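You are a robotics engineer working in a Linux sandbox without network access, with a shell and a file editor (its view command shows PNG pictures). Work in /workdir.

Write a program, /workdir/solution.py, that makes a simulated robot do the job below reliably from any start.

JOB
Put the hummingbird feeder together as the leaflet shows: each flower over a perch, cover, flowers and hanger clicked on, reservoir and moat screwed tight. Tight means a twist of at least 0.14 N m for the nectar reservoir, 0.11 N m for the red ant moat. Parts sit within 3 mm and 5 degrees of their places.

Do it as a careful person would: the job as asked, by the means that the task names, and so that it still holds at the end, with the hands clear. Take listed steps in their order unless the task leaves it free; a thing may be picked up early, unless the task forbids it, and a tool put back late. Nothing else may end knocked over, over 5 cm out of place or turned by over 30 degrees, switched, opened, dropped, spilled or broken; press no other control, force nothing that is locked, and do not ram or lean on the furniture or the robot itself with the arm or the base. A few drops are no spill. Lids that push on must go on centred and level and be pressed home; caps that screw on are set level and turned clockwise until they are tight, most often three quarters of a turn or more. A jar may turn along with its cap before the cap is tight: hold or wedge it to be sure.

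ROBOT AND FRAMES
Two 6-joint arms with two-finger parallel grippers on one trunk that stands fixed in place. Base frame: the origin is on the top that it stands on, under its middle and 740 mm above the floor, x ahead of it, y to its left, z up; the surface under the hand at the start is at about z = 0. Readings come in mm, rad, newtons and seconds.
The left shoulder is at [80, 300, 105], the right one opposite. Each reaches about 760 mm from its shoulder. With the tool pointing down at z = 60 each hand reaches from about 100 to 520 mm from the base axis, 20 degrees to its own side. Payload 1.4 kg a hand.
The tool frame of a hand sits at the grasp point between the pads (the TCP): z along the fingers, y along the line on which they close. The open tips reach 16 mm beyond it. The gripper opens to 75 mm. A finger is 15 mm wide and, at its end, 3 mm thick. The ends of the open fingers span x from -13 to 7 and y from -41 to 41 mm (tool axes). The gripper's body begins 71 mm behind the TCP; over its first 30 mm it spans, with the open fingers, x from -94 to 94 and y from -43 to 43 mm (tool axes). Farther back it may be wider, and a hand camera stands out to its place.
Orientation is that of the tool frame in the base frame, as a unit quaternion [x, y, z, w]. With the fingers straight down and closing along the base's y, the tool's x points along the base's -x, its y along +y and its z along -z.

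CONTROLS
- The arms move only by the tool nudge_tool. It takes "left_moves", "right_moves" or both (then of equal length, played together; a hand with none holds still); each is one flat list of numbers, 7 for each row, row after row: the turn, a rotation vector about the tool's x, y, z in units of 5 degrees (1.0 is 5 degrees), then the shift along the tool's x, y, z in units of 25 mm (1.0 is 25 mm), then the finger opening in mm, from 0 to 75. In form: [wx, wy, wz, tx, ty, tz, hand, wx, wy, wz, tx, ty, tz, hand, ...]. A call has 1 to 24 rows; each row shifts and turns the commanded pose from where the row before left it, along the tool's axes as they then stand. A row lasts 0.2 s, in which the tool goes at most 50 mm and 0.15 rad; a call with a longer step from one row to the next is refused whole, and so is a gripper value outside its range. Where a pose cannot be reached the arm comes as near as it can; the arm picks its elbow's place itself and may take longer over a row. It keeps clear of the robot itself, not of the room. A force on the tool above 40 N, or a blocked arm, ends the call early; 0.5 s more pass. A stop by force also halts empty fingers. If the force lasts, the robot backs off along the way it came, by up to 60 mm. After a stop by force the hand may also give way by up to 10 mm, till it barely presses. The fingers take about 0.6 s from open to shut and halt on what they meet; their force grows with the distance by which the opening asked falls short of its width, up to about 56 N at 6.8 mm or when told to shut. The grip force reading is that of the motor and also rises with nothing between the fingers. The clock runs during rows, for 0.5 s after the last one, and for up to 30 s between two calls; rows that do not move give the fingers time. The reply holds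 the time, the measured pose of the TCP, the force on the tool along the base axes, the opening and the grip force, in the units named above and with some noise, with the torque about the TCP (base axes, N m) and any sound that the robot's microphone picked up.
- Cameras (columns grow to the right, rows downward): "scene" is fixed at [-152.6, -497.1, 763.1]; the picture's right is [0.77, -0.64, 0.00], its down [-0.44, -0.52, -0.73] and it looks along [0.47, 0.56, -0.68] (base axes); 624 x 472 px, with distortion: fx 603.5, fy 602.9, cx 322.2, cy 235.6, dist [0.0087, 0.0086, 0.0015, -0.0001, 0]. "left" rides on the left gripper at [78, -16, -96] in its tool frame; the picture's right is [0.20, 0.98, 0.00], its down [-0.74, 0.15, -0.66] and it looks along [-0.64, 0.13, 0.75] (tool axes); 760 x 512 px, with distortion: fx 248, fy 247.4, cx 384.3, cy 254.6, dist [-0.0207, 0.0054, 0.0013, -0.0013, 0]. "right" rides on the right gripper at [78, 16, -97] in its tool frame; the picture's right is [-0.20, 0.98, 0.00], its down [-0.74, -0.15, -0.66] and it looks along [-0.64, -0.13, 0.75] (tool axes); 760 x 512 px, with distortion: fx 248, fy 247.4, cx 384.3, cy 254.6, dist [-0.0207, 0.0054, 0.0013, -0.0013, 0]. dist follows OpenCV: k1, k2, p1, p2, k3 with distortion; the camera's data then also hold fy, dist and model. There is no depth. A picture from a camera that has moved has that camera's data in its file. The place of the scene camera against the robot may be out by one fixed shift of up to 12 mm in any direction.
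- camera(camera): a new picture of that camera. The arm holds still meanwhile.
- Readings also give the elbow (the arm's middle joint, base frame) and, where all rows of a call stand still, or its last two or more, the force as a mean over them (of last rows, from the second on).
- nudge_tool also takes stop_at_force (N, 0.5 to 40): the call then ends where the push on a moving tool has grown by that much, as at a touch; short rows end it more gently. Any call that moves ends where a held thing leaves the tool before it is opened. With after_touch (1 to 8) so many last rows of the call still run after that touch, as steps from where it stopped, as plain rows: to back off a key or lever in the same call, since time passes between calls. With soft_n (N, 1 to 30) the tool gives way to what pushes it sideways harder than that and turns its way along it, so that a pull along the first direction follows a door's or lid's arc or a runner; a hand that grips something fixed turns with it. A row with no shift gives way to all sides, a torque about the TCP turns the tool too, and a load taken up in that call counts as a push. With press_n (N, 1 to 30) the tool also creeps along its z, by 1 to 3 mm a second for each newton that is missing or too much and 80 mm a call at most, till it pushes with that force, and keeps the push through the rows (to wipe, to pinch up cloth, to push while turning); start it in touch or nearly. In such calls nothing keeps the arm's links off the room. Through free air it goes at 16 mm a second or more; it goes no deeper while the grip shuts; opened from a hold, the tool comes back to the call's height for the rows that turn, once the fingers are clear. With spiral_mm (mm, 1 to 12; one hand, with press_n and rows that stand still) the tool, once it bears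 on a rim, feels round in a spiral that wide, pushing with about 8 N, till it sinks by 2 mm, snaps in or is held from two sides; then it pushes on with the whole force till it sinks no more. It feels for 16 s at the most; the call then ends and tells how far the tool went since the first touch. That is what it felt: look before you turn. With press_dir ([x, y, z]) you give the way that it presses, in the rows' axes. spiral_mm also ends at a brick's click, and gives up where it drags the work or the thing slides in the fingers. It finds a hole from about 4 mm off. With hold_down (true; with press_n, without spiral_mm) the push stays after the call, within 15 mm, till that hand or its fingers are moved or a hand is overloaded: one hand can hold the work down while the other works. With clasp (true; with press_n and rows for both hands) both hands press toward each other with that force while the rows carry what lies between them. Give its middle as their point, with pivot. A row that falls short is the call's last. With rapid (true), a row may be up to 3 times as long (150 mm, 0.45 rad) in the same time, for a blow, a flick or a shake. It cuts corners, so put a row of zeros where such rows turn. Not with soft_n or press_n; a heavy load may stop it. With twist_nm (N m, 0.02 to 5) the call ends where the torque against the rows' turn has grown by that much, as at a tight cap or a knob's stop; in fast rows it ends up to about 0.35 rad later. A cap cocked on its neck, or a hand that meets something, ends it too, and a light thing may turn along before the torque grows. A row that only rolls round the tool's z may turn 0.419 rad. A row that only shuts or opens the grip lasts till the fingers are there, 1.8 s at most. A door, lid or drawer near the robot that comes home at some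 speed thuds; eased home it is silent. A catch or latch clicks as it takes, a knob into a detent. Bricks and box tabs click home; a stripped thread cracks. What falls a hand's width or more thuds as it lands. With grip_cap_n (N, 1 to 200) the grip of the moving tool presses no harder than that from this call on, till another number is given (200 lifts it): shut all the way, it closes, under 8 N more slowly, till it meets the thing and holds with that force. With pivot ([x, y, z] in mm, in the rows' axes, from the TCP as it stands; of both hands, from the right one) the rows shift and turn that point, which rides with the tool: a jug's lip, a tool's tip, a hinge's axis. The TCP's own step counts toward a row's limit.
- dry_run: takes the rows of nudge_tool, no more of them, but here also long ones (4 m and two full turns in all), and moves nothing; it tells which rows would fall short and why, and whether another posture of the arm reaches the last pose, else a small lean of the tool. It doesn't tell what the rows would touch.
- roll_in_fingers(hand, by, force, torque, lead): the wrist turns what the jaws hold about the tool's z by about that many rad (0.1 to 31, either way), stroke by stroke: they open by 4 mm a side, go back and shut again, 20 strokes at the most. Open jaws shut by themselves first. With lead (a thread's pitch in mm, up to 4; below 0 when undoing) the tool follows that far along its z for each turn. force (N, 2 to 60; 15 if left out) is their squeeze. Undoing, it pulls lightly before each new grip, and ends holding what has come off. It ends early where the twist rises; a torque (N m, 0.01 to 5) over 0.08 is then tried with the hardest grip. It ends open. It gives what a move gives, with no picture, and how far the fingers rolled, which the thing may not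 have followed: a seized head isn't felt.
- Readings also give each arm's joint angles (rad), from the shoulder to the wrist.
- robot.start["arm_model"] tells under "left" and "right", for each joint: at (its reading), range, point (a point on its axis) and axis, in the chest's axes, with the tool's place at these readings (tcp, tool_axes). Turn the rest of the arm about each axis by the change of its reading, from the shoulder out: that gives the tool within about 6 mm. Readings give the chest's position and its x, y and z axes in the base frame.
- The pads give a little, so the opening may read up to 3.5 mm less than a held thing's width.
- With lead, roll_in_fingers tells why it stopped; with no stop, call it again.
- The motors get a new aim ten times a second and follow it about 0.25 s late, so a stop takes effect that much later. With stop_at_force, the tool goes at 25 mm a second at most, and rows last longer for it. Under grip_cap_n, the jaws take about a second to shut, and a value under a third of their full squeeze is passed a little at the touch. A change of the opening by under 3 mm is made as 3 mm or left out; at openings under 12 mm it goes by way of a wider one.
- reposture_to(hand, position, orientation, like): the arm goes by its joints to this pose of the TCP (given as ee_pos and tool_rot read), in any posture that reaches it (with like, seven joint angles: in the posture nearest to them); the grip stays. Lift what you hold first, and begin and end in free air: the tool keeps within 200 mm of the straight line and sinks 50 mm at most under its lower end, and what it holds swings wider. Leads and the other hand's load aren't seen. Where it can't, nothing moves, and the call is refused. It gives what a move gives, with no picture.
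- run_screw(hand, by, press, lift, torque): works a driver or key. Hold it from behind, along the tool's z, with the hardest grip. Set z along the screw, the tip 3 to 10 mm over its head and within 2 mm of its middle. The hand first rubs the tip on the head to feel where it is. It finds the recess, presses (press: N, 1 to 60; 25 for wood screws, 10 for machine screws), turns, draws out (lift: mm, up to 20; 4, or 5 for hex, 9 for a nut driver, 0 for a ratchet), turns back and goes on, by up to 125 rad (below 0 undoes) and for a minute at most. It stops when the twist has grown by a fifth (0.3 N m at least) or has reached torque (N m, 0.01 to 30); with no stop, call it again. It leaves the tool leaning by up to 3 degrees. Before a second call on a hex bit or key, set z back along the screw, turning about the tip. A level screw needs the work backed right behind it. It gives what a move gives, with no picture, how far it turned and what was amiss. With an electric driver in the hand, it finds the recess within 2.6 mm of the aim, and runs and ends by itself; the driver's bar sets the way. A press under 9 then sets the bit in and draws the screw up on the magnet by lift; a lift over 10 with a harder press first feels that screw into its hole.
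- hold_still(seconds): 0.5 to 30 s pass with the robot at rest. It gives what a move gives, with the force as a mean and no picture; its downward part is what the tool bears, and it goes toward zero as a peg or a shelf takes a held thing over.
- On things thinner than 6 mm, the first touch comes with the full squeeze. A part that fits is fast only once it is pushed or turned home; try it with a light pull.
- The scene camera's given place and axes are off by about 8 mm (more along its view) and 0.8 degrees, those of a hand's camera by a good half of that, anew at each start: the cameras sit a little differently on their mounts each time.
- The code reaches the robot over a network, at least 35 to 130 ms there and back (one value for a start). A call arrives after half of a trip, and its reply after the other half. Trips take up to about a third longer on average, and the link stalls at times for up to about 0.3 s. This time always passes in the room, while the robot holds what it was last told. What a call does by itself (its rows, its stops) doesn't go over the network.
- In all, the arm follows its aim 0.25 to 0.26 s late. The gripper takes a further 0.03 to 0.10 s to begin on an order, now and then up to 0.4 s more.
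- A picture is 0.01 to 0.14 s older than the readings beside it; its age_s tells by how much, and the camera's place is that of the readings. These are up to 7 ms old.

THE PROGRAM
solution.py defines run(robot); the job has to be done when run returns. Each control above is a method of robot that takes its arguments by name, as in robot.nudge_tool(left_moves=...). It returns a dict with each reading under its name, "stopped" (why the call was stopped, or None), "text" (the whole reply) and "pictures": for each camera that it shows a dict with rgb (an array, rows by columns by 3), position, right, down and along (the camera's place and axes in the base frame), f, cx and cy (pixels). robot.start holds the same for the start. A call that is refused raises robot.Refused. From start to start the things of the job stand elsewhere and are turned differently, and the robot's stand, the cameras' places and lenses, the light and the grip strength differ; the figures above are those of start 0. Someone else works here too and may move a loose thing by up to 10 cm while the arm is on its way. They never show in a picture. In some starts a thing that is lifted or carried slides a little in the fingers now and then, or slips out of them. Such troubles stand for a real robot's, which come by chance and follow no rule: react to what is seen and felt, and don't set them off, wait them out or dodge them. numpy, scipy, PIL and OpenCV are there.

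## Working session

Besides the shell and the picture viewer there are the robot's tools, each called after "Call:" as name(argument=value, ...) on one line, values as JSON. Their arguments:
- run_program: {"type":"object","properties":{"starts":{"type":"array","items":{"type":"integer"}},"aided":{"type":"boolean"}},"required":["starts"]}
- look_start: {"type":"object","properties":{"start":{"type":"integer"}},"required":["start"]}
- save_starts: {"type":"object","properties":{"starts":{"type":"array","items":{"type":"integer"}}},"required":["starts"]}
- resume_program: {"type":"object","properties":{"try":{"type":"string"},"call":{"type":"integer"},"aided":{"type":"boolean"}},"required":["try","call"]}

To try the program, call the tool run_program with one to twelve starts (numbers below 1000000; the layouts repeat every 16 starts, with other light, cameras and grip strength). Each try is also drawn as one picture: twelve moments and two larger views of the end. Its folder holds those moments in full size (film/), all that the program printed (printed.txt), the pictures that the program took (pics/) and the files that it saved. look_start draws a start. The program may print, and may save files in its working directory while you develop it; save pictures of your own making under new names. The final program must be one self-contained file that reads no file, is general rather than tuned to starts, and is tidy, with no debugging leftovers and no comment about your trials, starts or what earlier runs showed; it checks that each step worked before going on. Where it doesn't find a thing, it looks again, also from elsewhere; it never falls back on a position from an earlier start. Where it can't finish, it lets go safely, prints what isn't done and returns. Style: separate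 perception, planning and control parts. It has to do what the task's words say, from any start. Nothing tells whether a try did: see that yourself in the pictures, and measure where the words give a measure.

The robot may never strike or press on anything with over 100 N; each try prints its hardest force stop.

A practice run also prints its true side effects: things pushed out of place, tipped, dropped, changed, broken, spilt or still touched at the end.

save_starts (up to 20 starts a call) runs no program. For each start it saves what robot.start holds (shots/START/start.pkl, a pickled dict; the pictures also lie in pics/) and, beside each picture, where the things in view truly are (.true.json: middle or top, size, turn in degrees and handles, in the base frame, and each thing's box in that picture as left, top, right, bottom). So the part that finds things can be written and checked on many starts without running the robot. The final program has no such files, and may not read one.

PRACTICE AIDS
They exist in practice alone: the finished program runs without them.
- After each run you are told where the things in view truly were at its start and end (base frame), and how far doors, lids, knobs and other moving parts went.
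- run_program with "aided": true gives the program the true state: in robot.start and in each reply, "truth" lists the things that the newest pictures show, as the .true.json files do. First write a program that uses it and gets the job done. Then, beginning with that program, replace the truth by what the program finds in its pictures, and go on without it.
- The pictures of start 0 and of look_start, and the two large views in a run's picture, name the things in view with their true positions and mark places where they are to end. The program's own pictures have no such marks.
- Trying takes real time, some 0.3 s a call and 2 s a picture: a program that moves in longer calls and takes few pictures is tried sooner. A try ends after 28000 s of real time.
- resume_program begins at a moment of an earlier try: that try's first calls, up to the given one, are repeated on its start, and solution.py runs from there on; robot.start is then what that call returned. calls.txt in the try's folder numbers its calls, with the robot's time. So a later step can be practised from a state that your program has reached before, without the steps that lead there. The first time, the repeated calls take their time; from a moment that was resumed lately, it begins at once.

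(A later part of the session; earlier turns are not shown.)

```bash
cd /workdir; cat src/45_search.py; head -c 3000 runs/090_start215/calls.txt | tail -c 600
```

```text
# ======================================================================================
# Perception: finding things by colour and silhouette
# ======================================================================================

ROBOT = -2
# The leaflet's red drawings: place across and up its face, and half their width and height.
DRAWINGS = np.array([(152, 220, 32, 24), (50, 208, 33, 18), (-51, 230, 28, 24), (-152, 216, 26, 16),
                     (152, 120, 28, 16), (50, 121, 20, 12), (-50, 138, 12, 11), (102, 37, 22, 14), (-102, 48, 25, 25)])


def ramp(values, low, high):
    return np.clip((values - low) / (high - low), 0, 1)


def within_reach(points, reach=800):
    bases = np.array([nominal_base(side)[:2, 3] for side in SIDES])
    return (norm(points[..., None, :2] - bases).min(-1) < reach) & (points[..., X] > -200)


def colour_evidence(picture, camera):
    """For each colour, how much each pixel looks like it, judged against the table's grey."""
    logs = np.log(cv2.GaussianBlur(picture.rgb, (0, 0), 0.6).clip(0) + 10)
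    tints = np.dstack([logs[..., 0] - logs[..., 1], logs[..., 2] - logs[..., 1], logs.max(2)])
    coarse = tints[4::8, 4::8]
    rays = picture.rays(lattice(*map(np.arange, coarse.shape[:2]))[:, ::-1] * 8 + 4) @ camera[:3, :3].T
    on_table = within_reach(camera[:3, 3] + rays * (camera[Z, 3] / np.maximum(-rays[:, Z:], 1e-3)), 520)
    grey = (norm(coarse[..., :2]) < 0.3) & (on_table.reshape(coarse.shape[:2]) | (on_table.sum() < 100))
    grey &= coarse[..., 2] > np.percentile(coarse[grey, 2], 70) - 0.7
    typical = np.median(coarse[grey], axis=0)
    weights = (grey * np.exp(-((coarse - typical) ** 2 @ [50, 50, 6]))).astype(np.float32)
    blur = (0, 0), picture.focal[0] ** -1 * 2500
    local = (cv2.GaussianBlur((coarse - typical) * weights[..., None], *blur)
             / (cv2.GaussianBlur(weights, *blur)[..., None] + 0.02))
    red, blue, light = np.moveaxis(tints - typical - cv2.resize(local, tuple(picture.size)), 2, 0)
    magenta = red + blue
    evidence = {RED: ramp(red, 0.45, 0.85) * ramp(blue + 0.5 * red, 0, 0.15),
                YELLOW: ramp(-blue - 2 * red, 0.1, 0.35) * ramp(red, -0.2, -0.05) * ramp(-blue, 0.25, 0.5),
                GREEN: ramp(-magenta, 0.25, 0.55) * ramp(-red, 0.15, 0.3),
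                WHITE: ramp(light, 0.08, 0.26) * ramp(-abs(magenta), -0.14, -0.07) * ramp(-abs(blue), -0.35, -0.2),
                BLACK: ramp(-light, 0.5, 1.0) * ramp(-abs(magenta), -0.45, -0.25) * ramp(-red, -0.45, -0.25),
                CREAM: ramp(light, -0.7, -0.2) * ramp(-abs(magenta), -0.2, -0.1)}
    evidence[PINK] = ramp(magenta, 0.06, 0.14) * ramp(light, -1.1, -0.7) * (1 - evidence[RED])
    evidence[TAN] = ramp(red - blue, 0.25, 0.45) * ramp(-blue - 0.6 * red, 0, 0.1) * ramp(red, 0.05, 0.12) \
        * (1 - evidence[YELLOW])
    return {colour: values.astype(np.float32) for colour, values in evidence.items()}


class View:
    """A picture, the place of its camera, and what is known to stand in front of it."""
    STEP = 3

    def __init__(self, picture, camera, solids, spheres, evidence=None):
        self.picture, self.camera, self.from_world = picture, camera, inverse(camera)
        self.eye = camera[:3, 3]
        self.solids = [(shape, self.from_world @ pose) for shape, pose in solids]
        self.spheres = apply(self.from_world, spheres[:, :3]), spheres[:, 3]
        self.evidence = evidence or colour_evidence(picture, camera)

    def pixels(self, points):
        return self.picture.pixels(apply(self.from_world, points))

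    def on_plane(self, pixels, height):
        rays = self.picture.rays(pixels) @ self.camera[:3, :3].T
        return self.eye + rays * ((self.eye[Z] - height) / np.maximum(-rays[..., Z:], 1e-3))

    @cached_property
    def layers(self):
        """Coarse pictures of the depth and the index of the solid that shows in each pixel."""
        valid = self.picture.valid[::self.STEP, ::self.STEP]
        slopes = self.picture.rays(lattice(*map(np.arange, valid.shape))[:, ::-1] * self.STEP)[:, :2]
        depths, owners = first_hits(slopes, self.solids)
        covered = (sphere_depths(slopes, *self.spheres) < depths) | ~valid.ravel()
        return np.where(covered, 0, depths).reshape(valid.shape), np.where(covered, ROBOT, owners).reshape(valid.shape)

    def presence(self, index, kind):
        """Pixels in which the solid should show, and the share of them that has its colours."""
        shown = self.layers[1] == index
        matching = sum(self.evidence[colour][::self.STEP, ::self.STEP][shown] for colour in set(kind.colours))
        return shown.sum() * self.STEP ** 2, matching.sum() / max(shown.sum(), 1)

    def free_depths(self, ignored):
        """How far the camera sees in each pixel, if the ignored solids are not there."""
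        depths = np.where(np.isin(self.layers[1], ignored), FAR, self.layers[0]).astype(np.float32)
        depths = cv2.erode(depths, np.ones((3, 3)))
        return np.repeat(np.repeat(depths, self.STEP, 0), self.STEP, 1)[:self.picture.size[1], :self.picture.size[0]]

    def unhidden(self, points, free_depths):
        local = apply(self.from_world, points)
        limits = cv2.remap(free_depths, self.picture.pixels(local).astype(np.float32), None, cv2.INTER_NEAREST)
        return ((local[..., Z] > 10) & (local[..., Z] < limits)).astype(np.float32)


@dataclass
class Sighting:
    kind: Kind
    pose: np.ndarray
    score: float
    fit: object = None

    @property
    def middle(self):
        return apply(self.pose, self.kind.shape.middle)

    @property
    def rating(self):
        """Its score by colour and the fit of its edges, taken together."""
        return (self.score + self.fit.support[0] + self.fit.detail[0]) / 3


def silhouettes(kind, pose, eye, height, cell):
    """A template for each colour: the thing as seen from the eye, cast onto a level plane."""
    samples = kind.shape.samples(round(kind.shape.radius / 24, 1))
    points, middle = apply(pose, samples), apply(pose, kind.shape.middle)
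    order = np.argsort(-norm(points - eye))
    cast = eye + (points - eye) * ((eye[Z] - height) / (eye[Z] - points[:, Z:]).clip(20))
    cells = np.round((cast - middle)[order, :2] / cell * 2).astype(int).clip(-80, 80)
    half = abs(cells).max(0) // 2 + 5
    labels = np.full(4 * half + 1, -1)
    labels[tuple((cells + 2 * half).T)] = kind.colour_at(samples)[order]
    masks = {colour: cv2.morphologyEx(np.float32(labels == colour), cv2.MORPH_CLOSE, np.ones((3, 3)))
             for colour in set(kind.colours)}
    return {colour: cv2.blur(mask, (2, 2))[::2, ::2] for colour, mask in masks.items()}


def overlap_scores(templates, evidence, visible):
    """How well the templates match the evidence at each place: 1 if fully, with a clear surround."""
    def correlate(image, kernel):
        return cv2.filter2D(image, -1, kernel, borderType=cv2.BORDER_CONSTANT).clip(0)
    whole = sum(templates.values())
    near, wide = (cv2.dilate(np.float32(whole > 0.2), cv2.getStructuringElement(cv2.MORPH_ELLIPSE, (size, size)))
                  for size in (3, 9))
    coloured = sum(evidence.values()) * visible
    common = sum(correlate(evidence[colour] * visible, template) for colour, template in templates.items())
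    expected, found = correlate(visible, whole ** 2), correlate(coloured ** 2, near)
    clutter = correlate(coloured + 0.4 * (1 - visible), wide - near) / (wide - near).sum()
    return 2 * common / (expected + found + 1e-3) * np.sqrt(ramp(expected / (whole ** 2).sum(), 0, 0.85)) - clutter


def patches(view, kind, free_depths, floor):
    """Places of the patches of colour that are large enough for a thing of that kind that lies at a height."""
    height = floor + apply(kind.rests()[0], kind.shape.middle)[Z]
    main = kind.colours[len(kind.colours) // 2]
    mask = np.uint8((view.evidence[main] > 0.4) & (free_depths > 0))
    if main in (BLACK, WHITE, PINK):
        mask = cv2.morphologyEx(mask, cv2.MORPH_OPEN, np.ones((3, 3)))
    places = view.on_plane(np.c_[columns, rows], height)
    depths = apply(view.from_world, places)[:, Z]
    usable = within_reach(places) & (depths < free_depths[rows, columns])
    labels = cv2.connectedComponents(mask)[1][rows, columns][usable]
    areas = np.bincount(labels, (depths[usable] / view.picture.focal[0]) ** 2, 1) / kind.shape.radius ** 2
    found = [places[usable][labels == label] for label in np.flatnonzero((areas > 0.08) & (areas < 60))]
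    return [patch for patch in found if len(patch) >= 12]


def match(view, kind, rest, patch, free_depths):
    """The poses in which a thing in that resting pose fits a patch of colour best."""
    height, cell = apply(rest, kind.shape.middle)[Z], kind.shape.radius / 13
    patch = view.on_plane(view.pixels(patch), height)
    centre = np.median(patch[:, :2], axis=0)
    low = np.maximum(patch[:, :2].min(0), centre - 60 * cell) - 20 * cell
    high = np.minimum(patch[:, :2].max(0), centre + 60 * cell) + 20 * cell
    xs, ys = np.arange(low[X], high[X], cell), np.arange(low[Y], high[Y], cell)
    grid = lattice(xs, ys, [height]).reshape(len(xs), len(ys), 3)
    visible, pixels = view.unhidden(grid, free_depths), view.pixels(grid)
    evidence = {colour: sample(view.evidence[colour], pixels) for colour in set(kind.colours)}
    yaws = np.arange(0, max(kind.period_at(rest), 1e-3), 10 * DEG)
    scores = np.array([overlap_scores(silhouettes(kind, shift(centre) @ spin(yaw) @ rest, view.eye, height, cell),
                                      evidence, visible) for yaw in yaws])
    best, found = scores.max(0), []
    for i, j in np.argwhere((best > 0.45) & (best == cv2.dilate(best, np.ones((13, 13)))) & within_reach(grid)):
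        first = scores[:, i, j].argmax()
        other_end = scores * (abs(wrap(yaws - yaws[first])) > 2)[:, None, None] * (norm(grid - grid[i, j]) < 5 * cell)
        for turn, row, column in ((first, i, j), np.unravel_index(other_end.argmax(), scores.shape)):
            if turn == first and (row, column) == (i, j) or other_end[turn, row, column] > best[i, j] - 0.1:
                found.append(Sighting(kind, shift([xs[row], ys[column]]) @ spin(yaws[turn]) @ rest,
                                      scores[turn, row, column]))
    return found


def find_things(view, kinds, ignored, fallen=(), floor=0):
    """Sightings of things of these kinds on the table or at a height, best first. The ignored solids hide nothing."""
    free_depths = view.free_depths(ignored)
    sightings = [sighting for kind in kinds for patch in patches(view, kind, free_depths, floor)
                 for rest in kind.rests(kind in fallen)
                 for sighting in match(view, kind, raised(rest, floor), patch, free_depths)]
    return sorted(sightings, key=lambda sighting: -sighting.score)


def same_place(a, b):
    """Whether two things would overlap so much that only one of them can be there."""
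    radii, apart = [min(thing.kind.shape.high[:2]) for thing in (a, b)], a.middle - b.middle
    return LEAFLET not in (a.kind, b.kind) and norm(apart[:2]) < max(*radii, 0.75 * sum(radii)) and abs(apart[Z]) < 24


def distinct(sightings):
    kept = []
    for sighting in sightings:
        if not any(same_place(sighting, other) for other in kept):
            kept.append(sighting)
    return kept


def find_leaflet(view, ignored):
    """The upright leaflet, by its pattern of red drawings on blank paper."""
    seen = np.float32(view.free_depths(ignored) > 0)
    reddish = cv2.GaussianBlur(view.evidence[RED] + view.evidence[PINK], (0, 0), 1) * seen
    blank = view.evidence[CREAM] * seen
    marks = DRAWINGS[:, None, :2] + DRAWINGS[:, None, 2:] * circle(4, 0.5)
    margins = DRAWINGS[:, None, :2] + (DRAWINGS[:, None, 2:] + 14) * circle(4)
    spots = np.insert(np.r_[marks, margins].reshape(-1, 2), 0, 0, axis=1)
    face = apply(LEAFLET.rests()[0] @ spin(LEAFLET_LEAN, Y), spots)
    places = lattice(np.arange(300, 900, 16), np.arange(-600, 600, 16), np.arange(-70, 71, 7) * DEG)
    for step in (4, 1, 0):
        scores = []
        for chunk in np.array_split(places, len(places) // 20000 + 1):
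            pixels = view.picture.pixels(apply(view.from_world @ shift(chunk[:, :2]) @ spin(chunk[:, 2]), face))
            red, paper, shown = (sample(image, pixels).reshape(-1, 2, len(DRAWINGS), 4).mean(3)
                                 for image in (reddish, blank, seen))
            scores.append(((red[:, 0] - red[:, 1]) * (0.3 + 0.7 * paper[:, 1]) - 0.3 * shown[:, 0]).sum(1))
        best = places[np.argmax(np.concatenate(scores))]
        places = best + lattice(*[np.arange(-4, 5)] * 3) * [step, step, 0.4 * step * DEG]
    return Sighting(LEAFLET, shift(best[:2]) @ spin(best[2]) @ LEAFLET.rests()[0], scores[0].max())


# Points on a spigot's outline: how far across the line of sight, how far along it, and how high on the cover.
SPIGOT_OUTLINE = np.r_[lattice([-3.7, 3.7], [0], [12.5, 15.5, 18.5]), [(-2.2, 2.5, 21), (0, 3.3, 21), (2.2, 2.5, 21)]]


def cover_turn(view, pose):
    """The turn of the cover that puts its spigots on edges, if one turn clearly does."""
    turns, up = np.arange(-45, 45) * DEG, pose[:3, Z]
    feet = apply(pose @ spin(turns[:, None] + np.arange(4) * QUARTER), [SPIGOT_RADIUS, 0, 0]).reshape(-1, 1, 3)
    across = np.cross(up, feet - view.eye)
    across /= norm(across)[..., None]
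    outward = SPIGOT_OUTLINE[:, [X]] * across + SPIGOT_OUTLINE[:, [Y]] * np.cross(across, up)
    points = feet + outward + SPIGOT_OUTLINE[:, [Z]] * up
    pixels = view.pixels(points).reshape(-1, 2)
    normals = view.pixels(points + 0.1 * outward).reshape(-1, 2) - pixels
    strengths = edge_strengths(view.picture, pixels, normals / (norm(normals)[:, None] + 1e-9),
                               np.zeros((len(pixels), 3)), 0)[1].mean(1).reshape(points.shape[:2])
    shown = view.unhidden(points + 0.6 * outward + 0.06 * (view.eye - points), view.free_depths([]))
    edges = shown * np.maximum(strengths - 1, 0) / (strengths + 4)
    scores = (np.minimum(edges[:, :3].mean(1), edges[:, 3:6].mean(1)) + edges.mean(1)).reshape(-1, 4).sum(1)
    best = scores.argmax()
    rivals = scores[abs(wrap(turns - turns[best], QUARTER)) > 12 * DEG]
    return turns[best] if scores[best] > 1.5 * rivals.max() + 0.25 else None


def colour_search(view, things, pivot, spread, free_depths, random):
    """The motion about a pivot that lays things (kind, pose) best on their colours.

    The motion is drawn from twists with the given spread, in ever narrower rounds.
    """
    clouds = []
    for kind, pose in things:
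        samples = kind.shape.samples(round(kind.shape.radius / 6, 1))
        samples = samples[random.permutation(len(samples))[:60]]
        clouds.append((apply(inverse(pivot) @ pose, samples), kind.colour_at(samples)))
    elite = np.zeros((1, 6))
    for narrowing in (1, 0.3, 0.1, 0.03):
        twists = elite[random.integers(len(elite), size=2500)] + random.normal(size=(2500, 6)) * spread * narrowing
        motions = shift(twists[:, 3:])
        motions[:, :3, :3] = Rotation.from_rotvec(twists[:, :3]).as_matrix()
        scores = -0.01 * norm(twists / (spread + 1e-9)) ** 2
        for cloud, colours in clouds:
            points = apply(pivot @ motions, cloud)
            pixels, shown = view.pixels(points), view.unhidden(points, free_depths)
            matching = sum(sample(view.evidence[colour], pixels) * (colours == colour) for colour in set(colours))
            scores += ((matching * shown).sum(1) + 4) / (shown.sum(1) + 8)
        order = np.argsort(-scores)
        elite = twists[order[:25]]
    return pivot @ motions[order[0]] @ inverse(pivot)
5 s nudge_tool
120 371.4 s nudge_tool
121 375.2 s nudge_tool
122 375.4 s camera
123 380.1 s nudge_tool
124 380.2 s camera
125 386.2 s nudge_tool
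126 386.3 s camera
127 391.5 s nudge_tool
128 391.6 s camera
129 396.7 s nudge_tool
130 396.8 s camera
131 401.1 s nudge_tool
132 401.3 s camera
133 405.2 s nudge_tool
134 405.3 s camera
135 410.2 s nudge_tool
136 410.4 s camera
137 415.5 s nudge_tool
138 415.7 s camera
139 419.4 s nudge_tool
140 419.5 s camera
141 423.7 s nudge_tool
142 423.9 s camera
143 428.3 s nudge_tool
144 428.4 s camera
145 434.1 s nudge_tool
146 438.0 s nudge_tool
147 438.1 s 
```

```bash
cd /workdir; sed -n 318,356p src/80_task.py; cat src/20_shapes.py; sed -n 1,110p runs/090_start215/calls.txt | awk '{printf "%s %s %s | ", $1,$2,$4}'
```

```text
            basin = self.in_hand() or self.scout.find(BASIN)[0]
            if self.site is None:
                self.site = choose_site(self.world, basin)
            self.handler.set_down(basin, self.handler.bring(basin, Goals(self.site[None], keep_clear=self.keep_clear)))
            if basin.seen and norm((basin.world - self.site)[:3, 3]) < 20:
                self.world.feeder = basin
        return bool(self.world.feeder)

    # The steps

    def in_hand(self):
        return next((arm.held for arm in self.arms.values() if arm.held), None)

    def on_feeder(self, kind):
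        return [body for body in self.world.of_kind(kind) if isinstance(body.parent, Body)]

    def host_of(self, step):
        return self.world.feeder if step.host is BASIN else self.on_feeder(step.host)[0]

    def is_done(self, step):
        return sum(body.fast and not body.unsettled for body in self.on_feeder(step.kind)) == step.kind.count

    def advance(self, step):
        """Does the next thing that a step needs. Tells whether the step is done."""
        if POP in self.rig.sounds and self.world.is_covered():
            self.press_stack()
        if self.is_done(step):
            return True
        self.handler.free_hands(step.kind, self.keep_clear)
        body = self.in_hand() or next((body for body in self.on_feeder(step.kind) if body.unsettled or not body.fast),
                                      None)
        if body is None or body is self.in_hand() or body.unsettled and not self.examine(step, body):
            candidates = [body] if body else self.find_parts(step)
            seats, goals = self.goals_for(step, body)
            body = self.choose(candidates, goals)
            move = self.handler.bring(body, goals)
            body.attempts += 1
            self.put_on(step, body, move, seats[move.goal])
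        elif step.lead and not body.fast:
# ======================================================================================
# Models: the parts and the other things on the table
# ======================================================================================

QUARTER = np.pi / 2
PEG_RADIUS, SPIGOT_RADIUS, COVER_DECK = 84.0, 48.8, 10.6


@dataclass(frozen=True, eq=False)
class Kind:
    """A kind of thing. Its z axis points up in the finished feeder, from its foot."""
    name: str
    count: int
    shape: Shape
    colours: tuple  # from the foot up, changing at the heights in `bands`
    period: float   # the turn about z that leaves it looking the same; 0 if it is round
    tilts: tuple    # turns about x at which it rests on a table, the usual one first
    bands: tuple = ()
    toppled: tuple = ()  # further tilts at which it may come to lie after a fall
    tipping: tuple = ()  # tilts at which it can be let go, so that it falls over to the nearest of those

    def colour_at(self, points):
        return np.array(self.colours)[np.searchsorted(self.bands, points[:, Z])]

    @lru_cache(maxsize=None)
    def lying(self, tilt):
        """Its pose on the table at a tilt, with its middle over the origin."""
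        pose = spin(tilt * DEG, X) @ shift(-self.shape.middle)
        return raised(pose, -apply(pose, self.shape.vertices)[:, Z].min())

    def rests(self, fallen=False):
        return [self.lying(tilt) for tilt in self.tilts + self.toppled * fallen]

    def period_at(self, rest):
        """The turn about the vertical that leaves it looking the same in that resting pose."""
        return self.period if abs(rest[Z, Z]) > 0.999 else 2 * np.pi


def fourfold(*pieces):
    return [placed(spin(k * QUARTER), piece) for k in range(4) for piece in pieces]


def basin_shape():
    return Shape([lathe([(67.5, 0), (67.6, 25.5), (64, 25.5), (63.8, 4)], 64), lathe([(5, 4), (5, 19.2)], 16)]
                 + fourfold(box((65, 92.5), (-8.7, 8.7), (0, 3.5)),
                            box((PEG_RADIUS - 3.4, PEG_RADIUS + 3.4), (-3.4, 3.4), (3.5, 20.2))))


def baffle_shape():
    return Shape([lathe([(38.2, 0), (38.2, 1.7), (11, 1.7), (11, 17.3), (5.3, 17.3), (5.3, 1)], 40)])


def cover_shape():
    spigot = lathe([(3.7, COVER_DECK), (3.7, 20.4), (3, 21.6), (1.7, 21.6), (1.7, 21.7)], 12)
    return Shape([lathe([(70.7, 0), (71.4, COVER_DECK), (18.9, COVER_DECK), (18.9, 28.7), (14.2, 28.7), (14.2, 1)], 64)]
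                 + fourfold(placed(shift([SPIGOT_RADIUS]), spigot)))


def perch_shape():
    wall = circle(24)
    hole = 3.7 * wall / abs(wall).max(1)[:, None]
    bar = lathe([(1.4, -21.4), (2.45, -20.3), (2.8, -18.8), (2.8, 18.8), (2.45, 20.3), (1.4, 21.4)], 12)
    return Shape([loft([level(7.95 * wall, 0), level(7.95 * wall, 19), level(hole, 19), level(hole, 1)]),
                  placed(raised(spin(QUARTER, Y), 3.6), lathe([(3, 6), (3, 31.7)], 12)),
                  placed(shift([31.7, 0, 3.1]) @ spin(QUARTER, X), bar)], grain=1)


def flower_shape():
    return Shape([lathe([(8.9, 0), (8.9, 14.3), (13.45, 14.3), (13.65, 21.8), (3.8, 21.8), (3.8, 21.9)], 24)], grain=1)


def reservoir_shape():
    return Shape([lathe([(13.85, 0), (13.85, 17), (18, 17.5), (18.2, 21.5), (28.85, 45.9), (28.85, 121.2),
                         (24.5, 127.7), (18.8, 132.9), (18.8, 134.5), (3.5, 134.7), (3.5, 147.9)], 32)])


def moat_shape():
    return Shape([lathe([(24.5, 0), (24.6, 26.1), (21.4, 26.1), (21.4, 4.4), (9.2, 4.4), (9.2, 28), (3.85, 28),
                         (3.85, 39.1)], 32)])


def hanger_shape():
    arc = np.linspace(-0.72, 3.57, 18)
    hook = np.vstack([[0, 19], [0, 25.7], [0.8, 28.5], np.c_[13.9 * np.cos(arc), 45.9 + 13.9 * np.sin(arc)]])
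    return Shape([lathe([(14.6, 0), (14.6, 2.9), (8.55, 2.9), (8.55, 18.2), (6.75, 19.9)], 24), wire(hook, 2.25)],
                 grain=1)


def leaflet_shape():
    return Shape([placed(spin(LEAFLET_LEAN, Y), box((0, 3), (-210, 210), (1.5, LEAFLET_LENGTH))),
                  box((4, 193), (-210, 210), (0, 2))], grain=6)


LEAFLET_LEAN, LEAFLET_LENGTH = 30 * DEG, 306
RED, PINK, YELLOW, GREEN, WHITE, BLACK, TAN, CREAM = range(8)

BASIN = Kind("basin", 1, basin_shape(), (RED,), QUARTER, (0,))
BAFFLE = Kind("baffle", 1, baffle_shape(), (WHITE,), 0, (0,))
COVER = Kind("cover", 1, cover_shape(), (RED,), QUARTER, (0,))
PERCH = Kind("perch", 4, perch_shape(), (GREEN,), 2 * np.pi, (0,))
FLOWER = Kind("flower", 4, flower_shape(), (YELLOW,), 0, (0,), toppled=(71, 180), tipping=(105,))
RESERVOIR = Kind("reservoir", 1, reservoir_shape(), (RED, PINK, RED), 0, (90,), bands=(18.5, 132.5))
MOAT = Kind("moat", 1, moat_shape(), (RED,), 0, (0,))
HANGER = Kind("hanger", 1, hanger_shape(), (BLACK,), 2 * np.pi, (101, -101))
BLOCK = Kind("drying block", 1, Shape([box((-40, 40), (-40, 40), (0, 6.9)),
                                       lathe([(30, 6.9), (30, 26), (14.8, 26), (14.8, 6.9)], 32)]),
             (TAN,), QUARTER, (0,))
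LEAFLET = Kind("leaflet", 1, leaflet_shape(), (CREAM,), 2 * np.pi, (0,))

PARTS = (BASIN, BAFFLE, COVER, PERCH, FLOWER, RESERVOIR, MOAT, HANGER)
SMALL_THINGS = PARTS + (BLOCK,)
1 25.9 nudge_tool | 2 26.0 camera | 3 33.5 nudge_tool | 4 33.6 camera | 5 40.4 nudge_tool | 6 40.6 camera | 7 47.8 nudge_tool | 8 48.0 camera | 9 55.5 nudge_tool | 10 59.6 nudge_tool | 11 59.7 camera | 12 66.0 nudge_tool | 13 66.2 camera | 14 70.8 nudge_tool | 15 70.9 camera | 16 79.2 nudge_tool | 17 79.3 camera | 18 85.9 nudge_tool | 19 86.1 camera | 20 91.6 nudge_tool | 21 91.7 camera | 22 98.6 nudge_tool | 23 103.0 nudge_tool | 24 103.2 camera | 25 109.4 nudge_tool | 26 109.5 camera | 27 110.3 camera | 28 124.1 nudge_tool | 29 128.3 nudge_tool | 30 128.5 camera | 31 135.3 nudge_tool | 32 137.4 nudge_tool | 33 139.5 nudge_tool | 34 139.6 camera | 35 147.2 nudge_tool | 36 147.4 camera | 37 153.7 nudge_tool | 38 155.1 nudge_tool | 39 156.6 nudge_tool | 40 158.0 nudge_tool | 41 159.4 nudge_tool | 42 161.7 nudge_tool | 43 161.9 camera | 44 172.6 nudge_tool | 45 176.9 nudge_tool | 46 177.0 camera | 47 179.6 nudge_tool | 48 180.8 nudge_tool | 49 182.1 nudge_tool | 50 184.2 nudge_tool | 51 186.0 nudge_tool | 52 186.1 camera | 53 191.9 nudge_tool | 54 194.7 nudge_tool | 55 196.1 nudge_tool | 56 198.4 nudge_tool | 57 198.5 camera | 58 207.7 nudge_tool | 59 207.8 camera | 60 212.4 nudge_tool | 61 212.5 camera | 62 215.7 nudge_tool | 63 215.8 camera | 64 219.8 nudge_tool | 65 220.0 camera | 66 227.2 nudge_tool | 67 227.3 camera | 68 234.6 nudge_tool | 69 239.2 nudge_tool | 70 239.4 camera | 71 244.9 nudge_tool | 72 245.0 camera | 73 250.6 nudge_tool | 74 254.5 nudge_tool | 75 254.6 camera | 76 260.4 nudge_tool | 77 260.6 camera | 78 264.9 nudge_tool | 79 265.0 camera | 80 270.4 nudge_tool | 81 270.5 camera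 | 82 274.6 nudge_tool | 83 274.7 camera | 84 277.7 nudge_tool | 85 277.9 camera | 86 281.0 nudge_tool | 87 281.2 camera | 88 285.1 nudge_tool | 89 285.2 camera | 90 289.6 nudge_tool | 91 289.7 camera | 92 295.5 nudge_tool | 93 295.6 camera | 94 299.6 nudge_tool | 95 299.7 camera | 96 304.5 nudge_tool | 97 304.6 camera | 98 308.6 nudge_tool | 99 308.7 camera | 100 313.4 nudge_tool | 101 317.3 nudge_tool | 102 317.4 camera | 103 323.2 nudge_tool | 104 323.4 camera | 105 327.6 nudge_tool | 106 327.8 camera | 107 332.1 nudge_tool | 108 332.2 camera | 109 336.4 nudge_tool | 110 336.6 camera | 
```

```bash
cd /workdir; cat src/65_grasps.py
```

```text
# ======================================================================================
# Planning: grasps, regrasps and the work spot
# ======================================================================================

BEARINGS = np.arange(24) * 15 * DEG
FEEDER_RADIUS = 122


@dataclass(frozen=True, eq=False)
class Grip:
    """A way to hold a part: by a round stretch of it, from any bearing and at various pitches."""
    kind: Kind
    height: float        # where on the part's axis the pads close
    point: tuple         # the same point in the tool frame
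    width: float
    opening: float
    force: float
    pitches: tuple       # degrees between the tool and the part's axis
    rolls: tuple = (0,)  # degrees about the tool's z
    cost: float = 0
    slant: float = 0     # how far the hand draws back for each millimetre that it lifts
    lean: float = 0      # for a stretch that is round about another axis: degrees between the two

    @cached_property
    def grasps(self):
        """Tool poses in the part's frame, by bearing and attitude."""
        pitch, roll = lattice(self.pitches, self.rolls).T * DEG
        return (raised(spin(self.lean * DEG, X), self.height) @ tool_down(BEARINGS[:, None], pitch) @ spin(roll)
                @ shift(-np.array(self.point)))

    @lru_cache(maxsize=None)
    def penalties(self, side):
        """The cost of each grasp. The hand must touch the part nowhere else, and both pads should meet it well."""
        def gaps(opening, shortfall=0):
            hand = hand_spheres(side, round(opening))
            points = apply(self.grasps.reshape(-1, 4, 4), hand[:, :3] - [shortfall, 0, shortfall])
            return self.kind.shape.gaps(points, hand[:, 3], 3).reshape(*self.grasps.shape[:2], -1)

        def missed(shortfall):
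            fingers = gaps(self.width, shortfall)[..., :FINGER_SPHERES]
            return np.maximum(fingers[..., ::2].min(-1), fingers[..., 1::2].min(-1)) > 0
        usable = (np.minimum(gaps(self.opening), gaps(self.width + 7)).min(-1) > 1.2) & ~missed(0)
        return np.where(usable, self.cost + 2.5 * missed(1.2) + 1.5 * missed(2.4) + 0.7 * missed(3.6), np.inf)

    def lifted(self, tools, lift):
        return raised(shift(-self.slant * lift * tools[..., :3, Z] * [1, 1, 0]) @ tools, lift)


def with_makeshifts(usual, *changes):
    """The usual grip on a part, and variants of it for a part that lies awkwardly."""
    return (usual, *[replace(usual, **{"cost": 1, **change}) for change in changes])


FROM_ABOVE = (-30, -20, -10, 0, 10, 20, 28, 36, 43, 49)
FROM_BEYOND = dict(pitches=(-37, -33, -28, -23), point=(0, 0, 11))  # for a part that lies close to the arm's base
GRIPS = {grips[0].kind: grips for grips in (
    with_makeshifts(Grip(BASIN, 15.2, (0, 0, 8), 10, 32, 45, FROM_ABOVE)),
    with_makeshifts(Grip(BAFFLE, 13.5, (0, 0, 8), 21, 40, 35, FROM_ABOVE)),
    with_makeshifts(Grip(COVER, 23, (0, 0, 8), 37.6, 58, 45, FROM_ABOVE)),
    with_makeshifts(Grip(PERCH, 13, (0, 0, 8), 15.6, 32, 30, FROM_ABOVE), dict(FROM_BEYOND, height=15)),
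    with_makeshifts(Grip(FLOWER, 18, (0, 0, 8), 26.7, 42, 40, FROM_ABOVE), FROM_BEYOND),
    with_makeshifts(Grip(RESERVOIR, 92, (0, 0, 1), 58, 75, 25, (50, 58, 66, 74, 82, 90, 105, 120, 135)),
                    dict(pitches=(-60, -75, -90, -105, -120)),
                    dict(pitches=(-90, 66, 90, 120), height=62, point=(0, 0, 5)),
                    dict(pitches=(-90, 66, 90, 120), height=110, point=(0, 0, 5)),
                    dict(pitches=(-115, -90, 90, 115, 140), height=6.5, point=(1, 0, 11), width=27.7, opening=48,
                         force=50, cost=3)),
    with_makeshifts(Grip(MOAT, 13, (0, 0, 7), 49, 68, 25, FROM_ABOVE)),
    with_makeshifts(Grip(HANGER, 14.2, (0, 0, 11), 16.8, 34, 25, (60, 68, 76, 84, 92)),
                    dict(pitches=(104, 116), point=(3, 0, 13)),
                    dict(pitches=(-56, -68, -80), height=13.5, point=(-6, 0, 11)),
                    dict(pitches=(-130, -115, -100, -85, 100, 115, 130, 140, 150), height=1.5, point=(-2, 0, 10),
                         width=29, opening=46, cost=1.5),
                    dict(pitches=(90,), rolls=(-90, 90), height=31, point=(0, 0, 14.5), width=62, opening=75,
                         cost=2.5)))}


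def far_grip(kind, height, cost=1, **changes):
    """A grip with the ends of the fingers and a hand that is nearly flat."""
    usual = dict(point=(1.5, 0, 11), pitches=(50, 53, 56, 59, 63), rolls=(-26, -14, 0, 14, 26), slant=0.7)
    return replace(GRIPS[kind][0], height=height, cost=cost, **{**usual, **changes})


# Further grips for a part that lies far away, has toppled, or can't be taken otherwise.
FINGERTIPS = dict(point=(4.5, 0, 14), cost=1.5)
ASKEW = dict(point=(0, 0, 12), pitches=(-46, -42, -37, -33, -28, -23), rolls=(-26, -14, 14, 26), slant=0, cost=3)
FAR_GRIPS = (
    far_grip(PERCH, 15.5, **ASKEW), far_grip(FLOWER, 18, **ASKEW),
    far_grip(BAFFLE, 14), far_grip(BAFFLE, 14.5, **FINGERTIPS),
    far_grip(COVER, 24.5), far_grip(COVER, 25.5, **FINGERTIPS),
    far_grip(PERCH, 15.5), far_grip(PERCH, 16, **FINGERTIPS),
    far_grip(FLOWER, 18, opening=39), far_grip(FLOWER, 18, point=(2.5, 0, 12.2), opening=39),
    far_grip(FLOWER, 18.5, **FINGERTIPS), far_grip(FLOWER, 19.5, point=(5.5, 0, 17), rolls=(0,)),
    far_grip(FLOWER, 18, point=(0, 0, 10), pitches=(-90, -71, -55, 71, 90, 105), rolls=(0,), slant=0),
    far_grip(FLOWER, 5, point=(0, 0, 12), pitches=(-160, -145, -135, -130, -125, -120, 130, 140, 150, 160, 180),
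             rolls=(0,), width=17.8, opening=36, slant=0),
    far_grip(MOAT, 20, point=(3, 0, 12), rolls=(0,)), far_grip(MOAT, 35, width=7.7, opening=24, **FINGERTIPS),
    far_grip(RESERVOIR, 75, 2, point=(0, 0, 8), pitches=(25, 35, 45, 135, 145, 155), rolls=(0,)),
    *[far_grip(HANGER, 45.9, 2, point=(3, 13.9 * side, 14), width=4.5, opening=17, lean=lean, rolls=(0,),
               pitches=(20, 28, 36, 43, 50, 56)) for side in (-1, 1) for lean in (-90, 90)])
# The grips for screwing or pressing a part that stands on the feeder.
TOP_GRIPS = {grip.kind: grip for grip in (
    *[GRIPS[kind][0] for kind in (BAFFLE, COVER, PERCH, FLOWER)],
    Grip(RESERVOIR, 108, (0, 0, 2), 58, 75, 22, (5, 10, 15, 20, 25, 30)),
    Grip(MOAT, 14, (0, 0, 6), 49, 75, 22, (20, 24, 28, 32, 36, 42)),
    Grip(HANGER, 16, (0, 0, 10), 16.8, 38, 35, (20, 24, 28, 32, 36, 42)))}


def equivalents(pose, period):
    """The pose with all the turns about its own z that look the same."""
    return pose[..., None, :, :] @ spin(BEARINGS[::max(1, round(period / BEARINGS[1]))])


def nearest_equivalent(pose, like, period):
    turn = heading(inverse(pose) @ like)
    return pose @ spin(np.round(turn / period) * period if period else turn)


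def resting(kind, pose):
    """The pose, moved up or down until the part touches the table."""
    return raised(pose, -apply(pose, kind.shape.vertices)[:, Z].min())


def fallen_over(kind, pose):
    """The pose in which a part comes to rest when it is let go on the table."""
    tilt, hinge = angle_between(pose[:3, Z], UP), np.cross(UP, pose[:3, Z])
    fall = min(np.abs(kind.tilts + kind.toppled) * DEG - tilt, key=abs)
    middle, turn = apply(pose, kind.shape.middle), np.r_[fall * hinge / (norm(hinge) + 1e-9), 0, 0, 0]
    return resting(kind, shift(middle) @ from_twist(turn) @ shift(-middle) @ pose)


def is_loose(body):
    """Whether it is a part that lies about and may be put elsewhere."""
    return body.kind in PARTS and body.kind is not BASIN and not body.parent


def table_gaps(side, tools, opening):
    """By how much the hand at each pose stays above the table, beyond a margin."""
    hand = hand_spheres(side, round(opening))
    return (tools[..., Z, :] @ np.c_[hand[:, :3], np.ones(len(hand))].T - 1.12 * hand[:, 3] - 1.4).min(-1)


def off_table(side, tools, opening):
    """The tool poses, raised by a few millimetres where the hand would touch the table."""
    return raised(tools, (0.01 - table_gaps(side, tools, opening)).clip(0, 7))


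class Bench:
    """Rates tool poses for one arm; lower is better, and infinite is impossible."""
    BLOCKED = 7

    def __init__(self, world, side, body, fixed=()):
        self.room = Room(world, side, without=[body, *world.carried_by(body)], other_parked=True)
        self.loose = np.array([is_loose(thing) and thing not in fixed for thing in self.room.things], bool)

    def costs(self, tools, grip, lift, allowed=True, collisions=True):
        """Cost of having the open hand at each pose and `lift` above it."""
        result, opening = np.full(tools.shape[:-2], np.inf), grip.opening
        usable = allowed & (tools[..., Z, Z] < 0.1)
        usable[usable] = table_gaps(self.room.side, tools[usable], opening) > 0
        q, spare = self.room.reach(np.stack([tools[usable], grip.lifted(tools[usable], lift)]))
        reached = spare.min(0) > 0
        usable[usable], q, spare = reached, q[:, reached], spare.min(0)[reached]
        tilts = np.arccos(-tools[usable][:, Z, Z].clip(-1, 1))
        costs = 0.8 * ramp(-spare, -0.3, 0) ** 2 + 0.6 * tilts ** 2 + 2 * tools[usable][:, Z, Y] ** 2
        costs += 0.5 * ramp(-q[0, :, ELBOW], -1, -0.6) + 4 * ramp(-q[0, :, ELBOW], -47 * DEG, -39 * DEG)
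        costs += 3 * ramp(abs(q[0, :, WRIST]), LOCKED - 6 * DEG, LOCKED + 2 * DEG)
        if collisions and len(costs):
            low, high = (self.room.clearance(angles, opening) for angles in q)
            gaps, robot = np.minimum(low.things, high.things), np.minimum(low.robot, high.robot)
            blocked = np.where(self.loose, self.BLOCKED, np.inf)
            costs += np.where(gaps > 2, 1.2 * ramp(-gaps, -14, -2) ** 2, blocked).sum(1)
            costs += np.where(robot > 2, ramp(-robot, -25, -2) ** 2, np.inf) + high.overhang / 20
        result[usable] = costs
        return result

    def blockers(self, tool, grip, lift):
        q = self.room.reach(np.stack([tool, grip.lifted(tool, lift)]))[0]
        gaps = self.room.clearance(q, grip.opening).things.min(0)
        return [thing for thing, gap in zip(self.room.things, gaps) if gap <= 2]


def is_clear(world, side, body, tool, opening):
    """Whether the hand can be at a tool pose without touching anything but the part."""
    room = Room(world, side, without=[body, *world.carried_by(body)], other_parked=True)
    q, spare = room.reach(tool[None])
    return spare[0] > -room.JOINT_MARGIN and room.clearance(q, opening).things.min(initial=ROOMY) > 0.3


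def crowding(world, body, pose, margin):
    """The things on the table that would be too near to a part at that pose."""
    points = apply(pose, body.kind.shape.samples(5))
    return [thing for thing in world.bodies if thing is not body and not thing.parent and thing is not world.feeder
            and thing.kind.shape.gaps(apply(inverse(thing.world), points), 0, margin).min() < margin]


def free_table(world, body, keep_clear):
    """A function that tells how far places on the table are from all that a part has to keep clear of."""
    cell, origin = 5, np.array([-100, -700])
    places = lattice(np.arange(170), np.arange(281)) * cell + origin
    free = world.floor.beyond(places) < 15
    bases = [(arm.base.world[:3, 3], 105) for arm in world.arms.values()]
    for centre, radius in [(np.zeros(3), 125), *bases, *keep_clear]:
        free &= norm(places - centre[:2]) > radius - 15
    free = np.pad(free.reshape(170, 281)[1:-1, 1:-1], 1)

    def cells(points):
        return tuple(np.moveaxis(np.round((points[..., :2] - origin) / cell).astype(int).clip(0, [169, 280]), -1, 0))
    for thing in world.bodies:
        if thing is not body and not isinstance(thing.parent, ArmModel):
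            free[cells(apply(thing.world, thing.kind.shape.samples(4)))] = False
    distances = cell * cv2.distanceTransform(np.uint8(free), cv2.DIST_L2, 5)
    return lambda points: distances[cells(points)]


def free_poses(world, body, keep_clear, count, tilts):
    """Poses in which a part can be laid down at these tilts, at up to so many spots that lie well apart."""
    kind, spots = body.kind, lattice(np.arange(90, 540, 20), np.arange(-560, 561, 20))
    rests = np.array([spin(yaw) @ rest for rest in map(kind.lying, tilts)
                      for yaw in np.arange(0, max(kind.period_at(rest), 1e-3), 30 * DEG)])
    outlines = apply(rests, kind.shape.samples(kind.shape.radius // 4))[..., :2]
    gaps = free_table(world, body, keep_clear)(spots[:, None, None] + outlines).min(2).clip(max=ROOMY)
    reaches = np.array([norm(spots - arm.base.world[:2, 3]) for arm in world.arms.values()])
    values = (np.where(gaps > 16, gaps / ROOMY, 0).mean(1) - ramp(reaches.min(0), 330, 520)
              - ramp(-reaches.min(0), -200, -120) - 0.5 * ramp(reaches.max(0), 450, 600))
    values[gaps.max(1) <= 16], poses = -np.inf, []
    while len(poses) < count and np.isfinite(values.max()):
        best = values.argmax()
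        poses.append(shift(spots[best]) @ rests[gaps[best] > 16])
        values[norm(spots - spots[best]) < 55] = -np.inf
    return np.concatenate(poses + [rests[:0]])


@dataclass
class Goals:
    """Where a part is to go."""
    poses: np.ndarray
    costs: np.ndarray = 0.0
    lift: float = 35               # the height from which it is lowered there
    steepness: float = np.pi       # the most that the tool may lean there
    keep_clear: tuple = ()         # circles (centre, radius) in which it is not put down on the way


@dataclass
class Move:
    """A tool pose at which to take a part or to let it go."""
    side: str
    tool: np.ndarray
    grip: Grip
    lift: float = 35
    cost: float = 0
    blockers: tuple = ()
    goal: int = None

    @property
    def hover(self):
        return self.grip.lifted(self.tool, self.lift)


class Router:
    """Finds the hands, grasps and stopovers on the table by which a part gets to one of its goals."""
    STOPOVER = 1.6

    def __init__(self, world, body, goals, fixed=()):
        self.world, self.body, self.goals, self.grips = world, body, goals, GRIPS[body.kind]
        if body.kind in world.fallen or not (body.parent or within_reach(body.middle, 520)):
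            self.grips += tuple(grip for grip in FAR_GRIPS if grip.kind is body.kind)
        self.benches = {side: Bench(world, side, body, fixed) for side in SIDES}
        self.crowds = [crowding(world, body, pose, 8) for pose in goals.poses]
        self.goal_costs = goals.costs + np.array([
            sum(Bench.BLOCKED if is_loose(thing) and thing not in fixed else np.inf for thing in crowd)
            for crowd in self.crowds])
        self.checked = set()

    def grasp_costs(self, poses, lift, steepness=np.pi, collisions=True):
        """Costs by pose, hand, bearing and attitude, the attitudes of all grips in a row."""
        def costs(side, grip):
            tools, penalties = poses[:, None, None] @ grip.grasps, grip.penalties(side)
            allowed = (penalties < np.inf) & (tools[..., Z, Z] <= -np.cos(steepness))
            return self.benches[side].costs(tools, grip, lift, allowed, collisions) + penalties
        return np.stack([np.concatenate([costs(side, grip) for grip in self.grips], -1) for side in SIDES], 1)

    def pooled(self, costs):
        """Gives each grasp the least cost of those that hold the part in a way that looks the same."""
        step = max(1, round(self.body.kind.period / BEARINGS[1]))
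        turns = costs.reshape(*costs.shape[:-2], len(BEARINGS) // step, step, costs.shape[-1])
        return np.repeat(turns.min(-3, keepdims=True), turns.shape[-3], -3).reshape(costs.shape)

    @cached_property
    def finishing(self):
        """Costs by goal, hand, bearing and attitude of setting the part in its place."""
        costs = self.grasp_costs(self.goals.poses, self.goals.lift, self.goals.steepness)
        return self.pooled(costs) + self.goal_costs[:, None, None, None]

    @cached_property
    def stopovers(self):
        kind = self.body.kind
        tilts = kind.tilts + (kind.toppled + kind.tipping) * (kind in self.world.fallen)
        return free_poses(self.world, self.body, self.goals.keep_clear, 14, tilts)

    @cached_property
    def handling(self):
        """Costs of the grasps at the stopovers. Collisions are looked into only where it matters."""
        return self.pooled(self.grasp_costs(self.stopovers, Move.lift, collisions=False))

    def onward(self):
        """For each stopover, the cost of getting on from there."""
        holding = self.finishing.min(0)
        toppling = abs(angle_between(self.stopovers[:, :3, Z], UP) - self.body.kind.tilts[0] * DEG)
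        for _ in range(3):
            lying = (self.handling + holding).min((1, 2, 3)) + self.STOPOVER + 1.5 * toppling
            holding = np.minimum(holding, (self.handling + lying[:, None, None, None]).min(0))
        return lying

    def best_stopover(self, arrival, limit):
        """The stopover with the least cost of arriving (a function) and getting on, if that is under a limit."""
        while limit > self.STOPOVER + 0.6 and len(self.stopovers):
            totals = arrival() + self.onward()
            best = totals.argmin()
            if totals[best] >= limit:
                break
            if best in self.checked:
                return best, totals[best]
            self.checked.add(best)
            self.handling[best] = self.pooled(self.grasp_costs(self.stopovers[best][None], Move.lift))[0]
        return None, limit

    def pick(self, shunned=()):
        """The move with which to take the part where it lies, or None. Shunned moves didn't work."""
        pose, sides, usual = self.body.world, list(SIDES), self.grips[0]
        grips = [grip for grip in self.grips for _ in grip.grasps[0]]
        tools = pose @ np.concatenate([grip.grasps for grip in self.grips], 1)
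        tips = apply(pose, usual.height * UP)[Z] + usual.point[Z] - 16
        lift = np.clip(apply(pose, self.body.kind.shape.vertices)[:, Z].max() + 18 - tips, 32, 60)
        taking = self.grasp_costs(pose[None], lift)[0]
        for move in shunned:
            differences = (tools - move.tool)[..., :3, :]
            similar = (norm(norm(differences[..., :3])) < 0.6) & (norm(differences[..., 3]) < 30)
            taking[sides.index(move.side)] += 1.5 * similar
        direct = taking + self.finishing
        stopover, cost = self.best_stopover(lambda: (taking + self.handling).min((1, 2, 3)), direct.min())
        if not np.isfinite(cost):
            return None
        totals = direct if stopover is None else (taking + self.handling[stopover])[None]
        _, hand, bearing, attitude = np.unravel_index(totals.argmin(), totals.shape)
        side, tool, grip = sides[hand], tools[bearing, attitude], grips[attitude]
        blockers = self.benches[side].blockers(tool, grip, lift)
        if stopover is None:
            blockers += self.finish(side, inverse(pose) @ tool, grip).blockers
        return Move(side, tool, grip, lift, cost, blockers)

    def holding(self, poses, side, grasp, grip):
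        """Tool poses that hold the part at each of the poses, in all the turns that look the same."""
        return off_table(side, equivalents(poses, self.body.kind.period) @ grasp, grip.opening)

    def finish(self, side, grasp, grip):
        """The best way to set the part on a goal with the grasp that it has."""
        bench, tools, lift = self.benches[side], self.holding(self.goals.poses, side, grasp, grip), self.goals.lift
        costs = bench.costs(tools, grip, lift, tools[..., Z, Z] <= -np.cos(self.goals.steepness + 4 * DEG))
        costs += self.goal_costs[:, None]
        best = np.unravel_index(costs.argmin(), costs.shape)
        blockers = bench.blockers(tools[best], grip, lift) + self.crowds[best[0]] if costs[best] < np.inf else []
        return Move(side, tools[best], grip, lift, costs[best], blockers, best[0])

    def place(self):
        """Where to bring the part that is in a hand: to a goal, or else to a stopover. None if nowhere."""
        side, grasp, grip = self.body.parent.side, inverse(self.body.pose), self.body.grip
        direct = self.finish(side, grasp, grip)
        if not direct.blockers and direct.cost < self.STOPOVER + 2:
            return direct
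        tools = self.holding(self.stopovers, side, grasp, grip)
        costs = self.benches[side].costs(tools, grip, Move.lift)
        costs[costs > Bench.BLOCKED] = np.inf
        limit = np.inf if direct.blockers else direct.cost
        stopover, cost = self.best_stopover(lambda: costs.min(1), limit)
        if stopover is None and limit < np.inf:
            return direct
        if not np.isfinite(costs).any():
            return None
        stopover = costs.min(1).argmin() if stopover is None else stopover
        return Move(side, tools[stopover, costs[stopover].argmin()], grip, cost=cost)


def top_grasp_costs(world, kind, poses, body=None):
    """Tool poses for screwing or pressing a part at poses on the feeder, and their costs, for each hand."""
    grip, result = TOP_GRIPS[kind], {}
    for side in SIDES:
        tools = poses[..., None, None, :, :] @ grip.grasps
        bench = Bench(world, side, body or world.of_kind(kind)[0], fixed=world.bodies)
        allowed = (grip.penalties(side) == 0) & (tools[..., Z, Z] < -np.cos(43 * DEG))
        result[side] = tools, bench.costs(tools, grip, 6, allowed)
    return result


def press_costs(world, kind, poses):
    """For each pose, the cost of the best grasp for pressing a part home there."""
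    return np.min([costs.min((-2, -1)) for _, costs in top_grasp_costs(world, kind, poses).values()], 0)


def plan_press(world, body):
    """The hand and the tool pose with which to press a part home, or None."""
    options = [(costs.min(), side, tools[np.unravel_index(costs.argmin(), costs.shape)])
               for side, (tools, costs) in top_grasp_costs(world, body.kind, body.world, body).items()]
    cost, side, tool = min(options, key=lambda option: option[0])
    return Move(side, tool, TOP_GRIPS[body.kind]) if np.isfinite(cost) else None


def plan_stroke(world, body):
    """The hand and the tool pose from which a part can be turned farthest clockwise (or None), and how far."""
    best, most = (None, 0), -np.inf
    for side, (tools, costs) in top_grasp_costs(world, body.kind, body.world, body).items():
        for first, pitch in np.argwhere(costs < 3):
            run = costs[(first - np.arange(10)) % len(BEARINGS), pitch]
            count = int(np.cumprod(run < 3).sum())
            value = count - 1 - 3 * run[:count].mean()
            if count > 2 and value > most:
                best, most = (Move(side, tools[first, pitch], TOP_GRIPS[body.kind]), (count - 1) * BEARINGS[1]), value
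    return best


def choose_site(world, basin):
    """A pose for the basin where both arms work well and few things have to be put aside."""
    places = lattice(np.arange(225, 380, 5), np.arange(-130, 131, 5), [12])
    costs = ((places[:, X] - 285) / 45) ** 2 + (places[:, Y] / 65) ** 2
    for body in world.bodies:
        if body.root is not basin:
            gaps = body.kind.shape.gaps(apply(inverse(body.world), places), 0, 200)
            if body.kind in PARTS:
                costs += 0.7 * ramp(-gaps, -110, -100) + 0.4 * ramp(-gaps, -145, -110)
            else:
                costs += (ramp(-gaps, -FEEDER_RADIUS - (60 if body.kind is LEAFLET else 35), -FEEDER_RADIUS) * 4) ** 2
    return shift(places[costs.argmin(), :2]) @ spin(QUARTER / 2)
```

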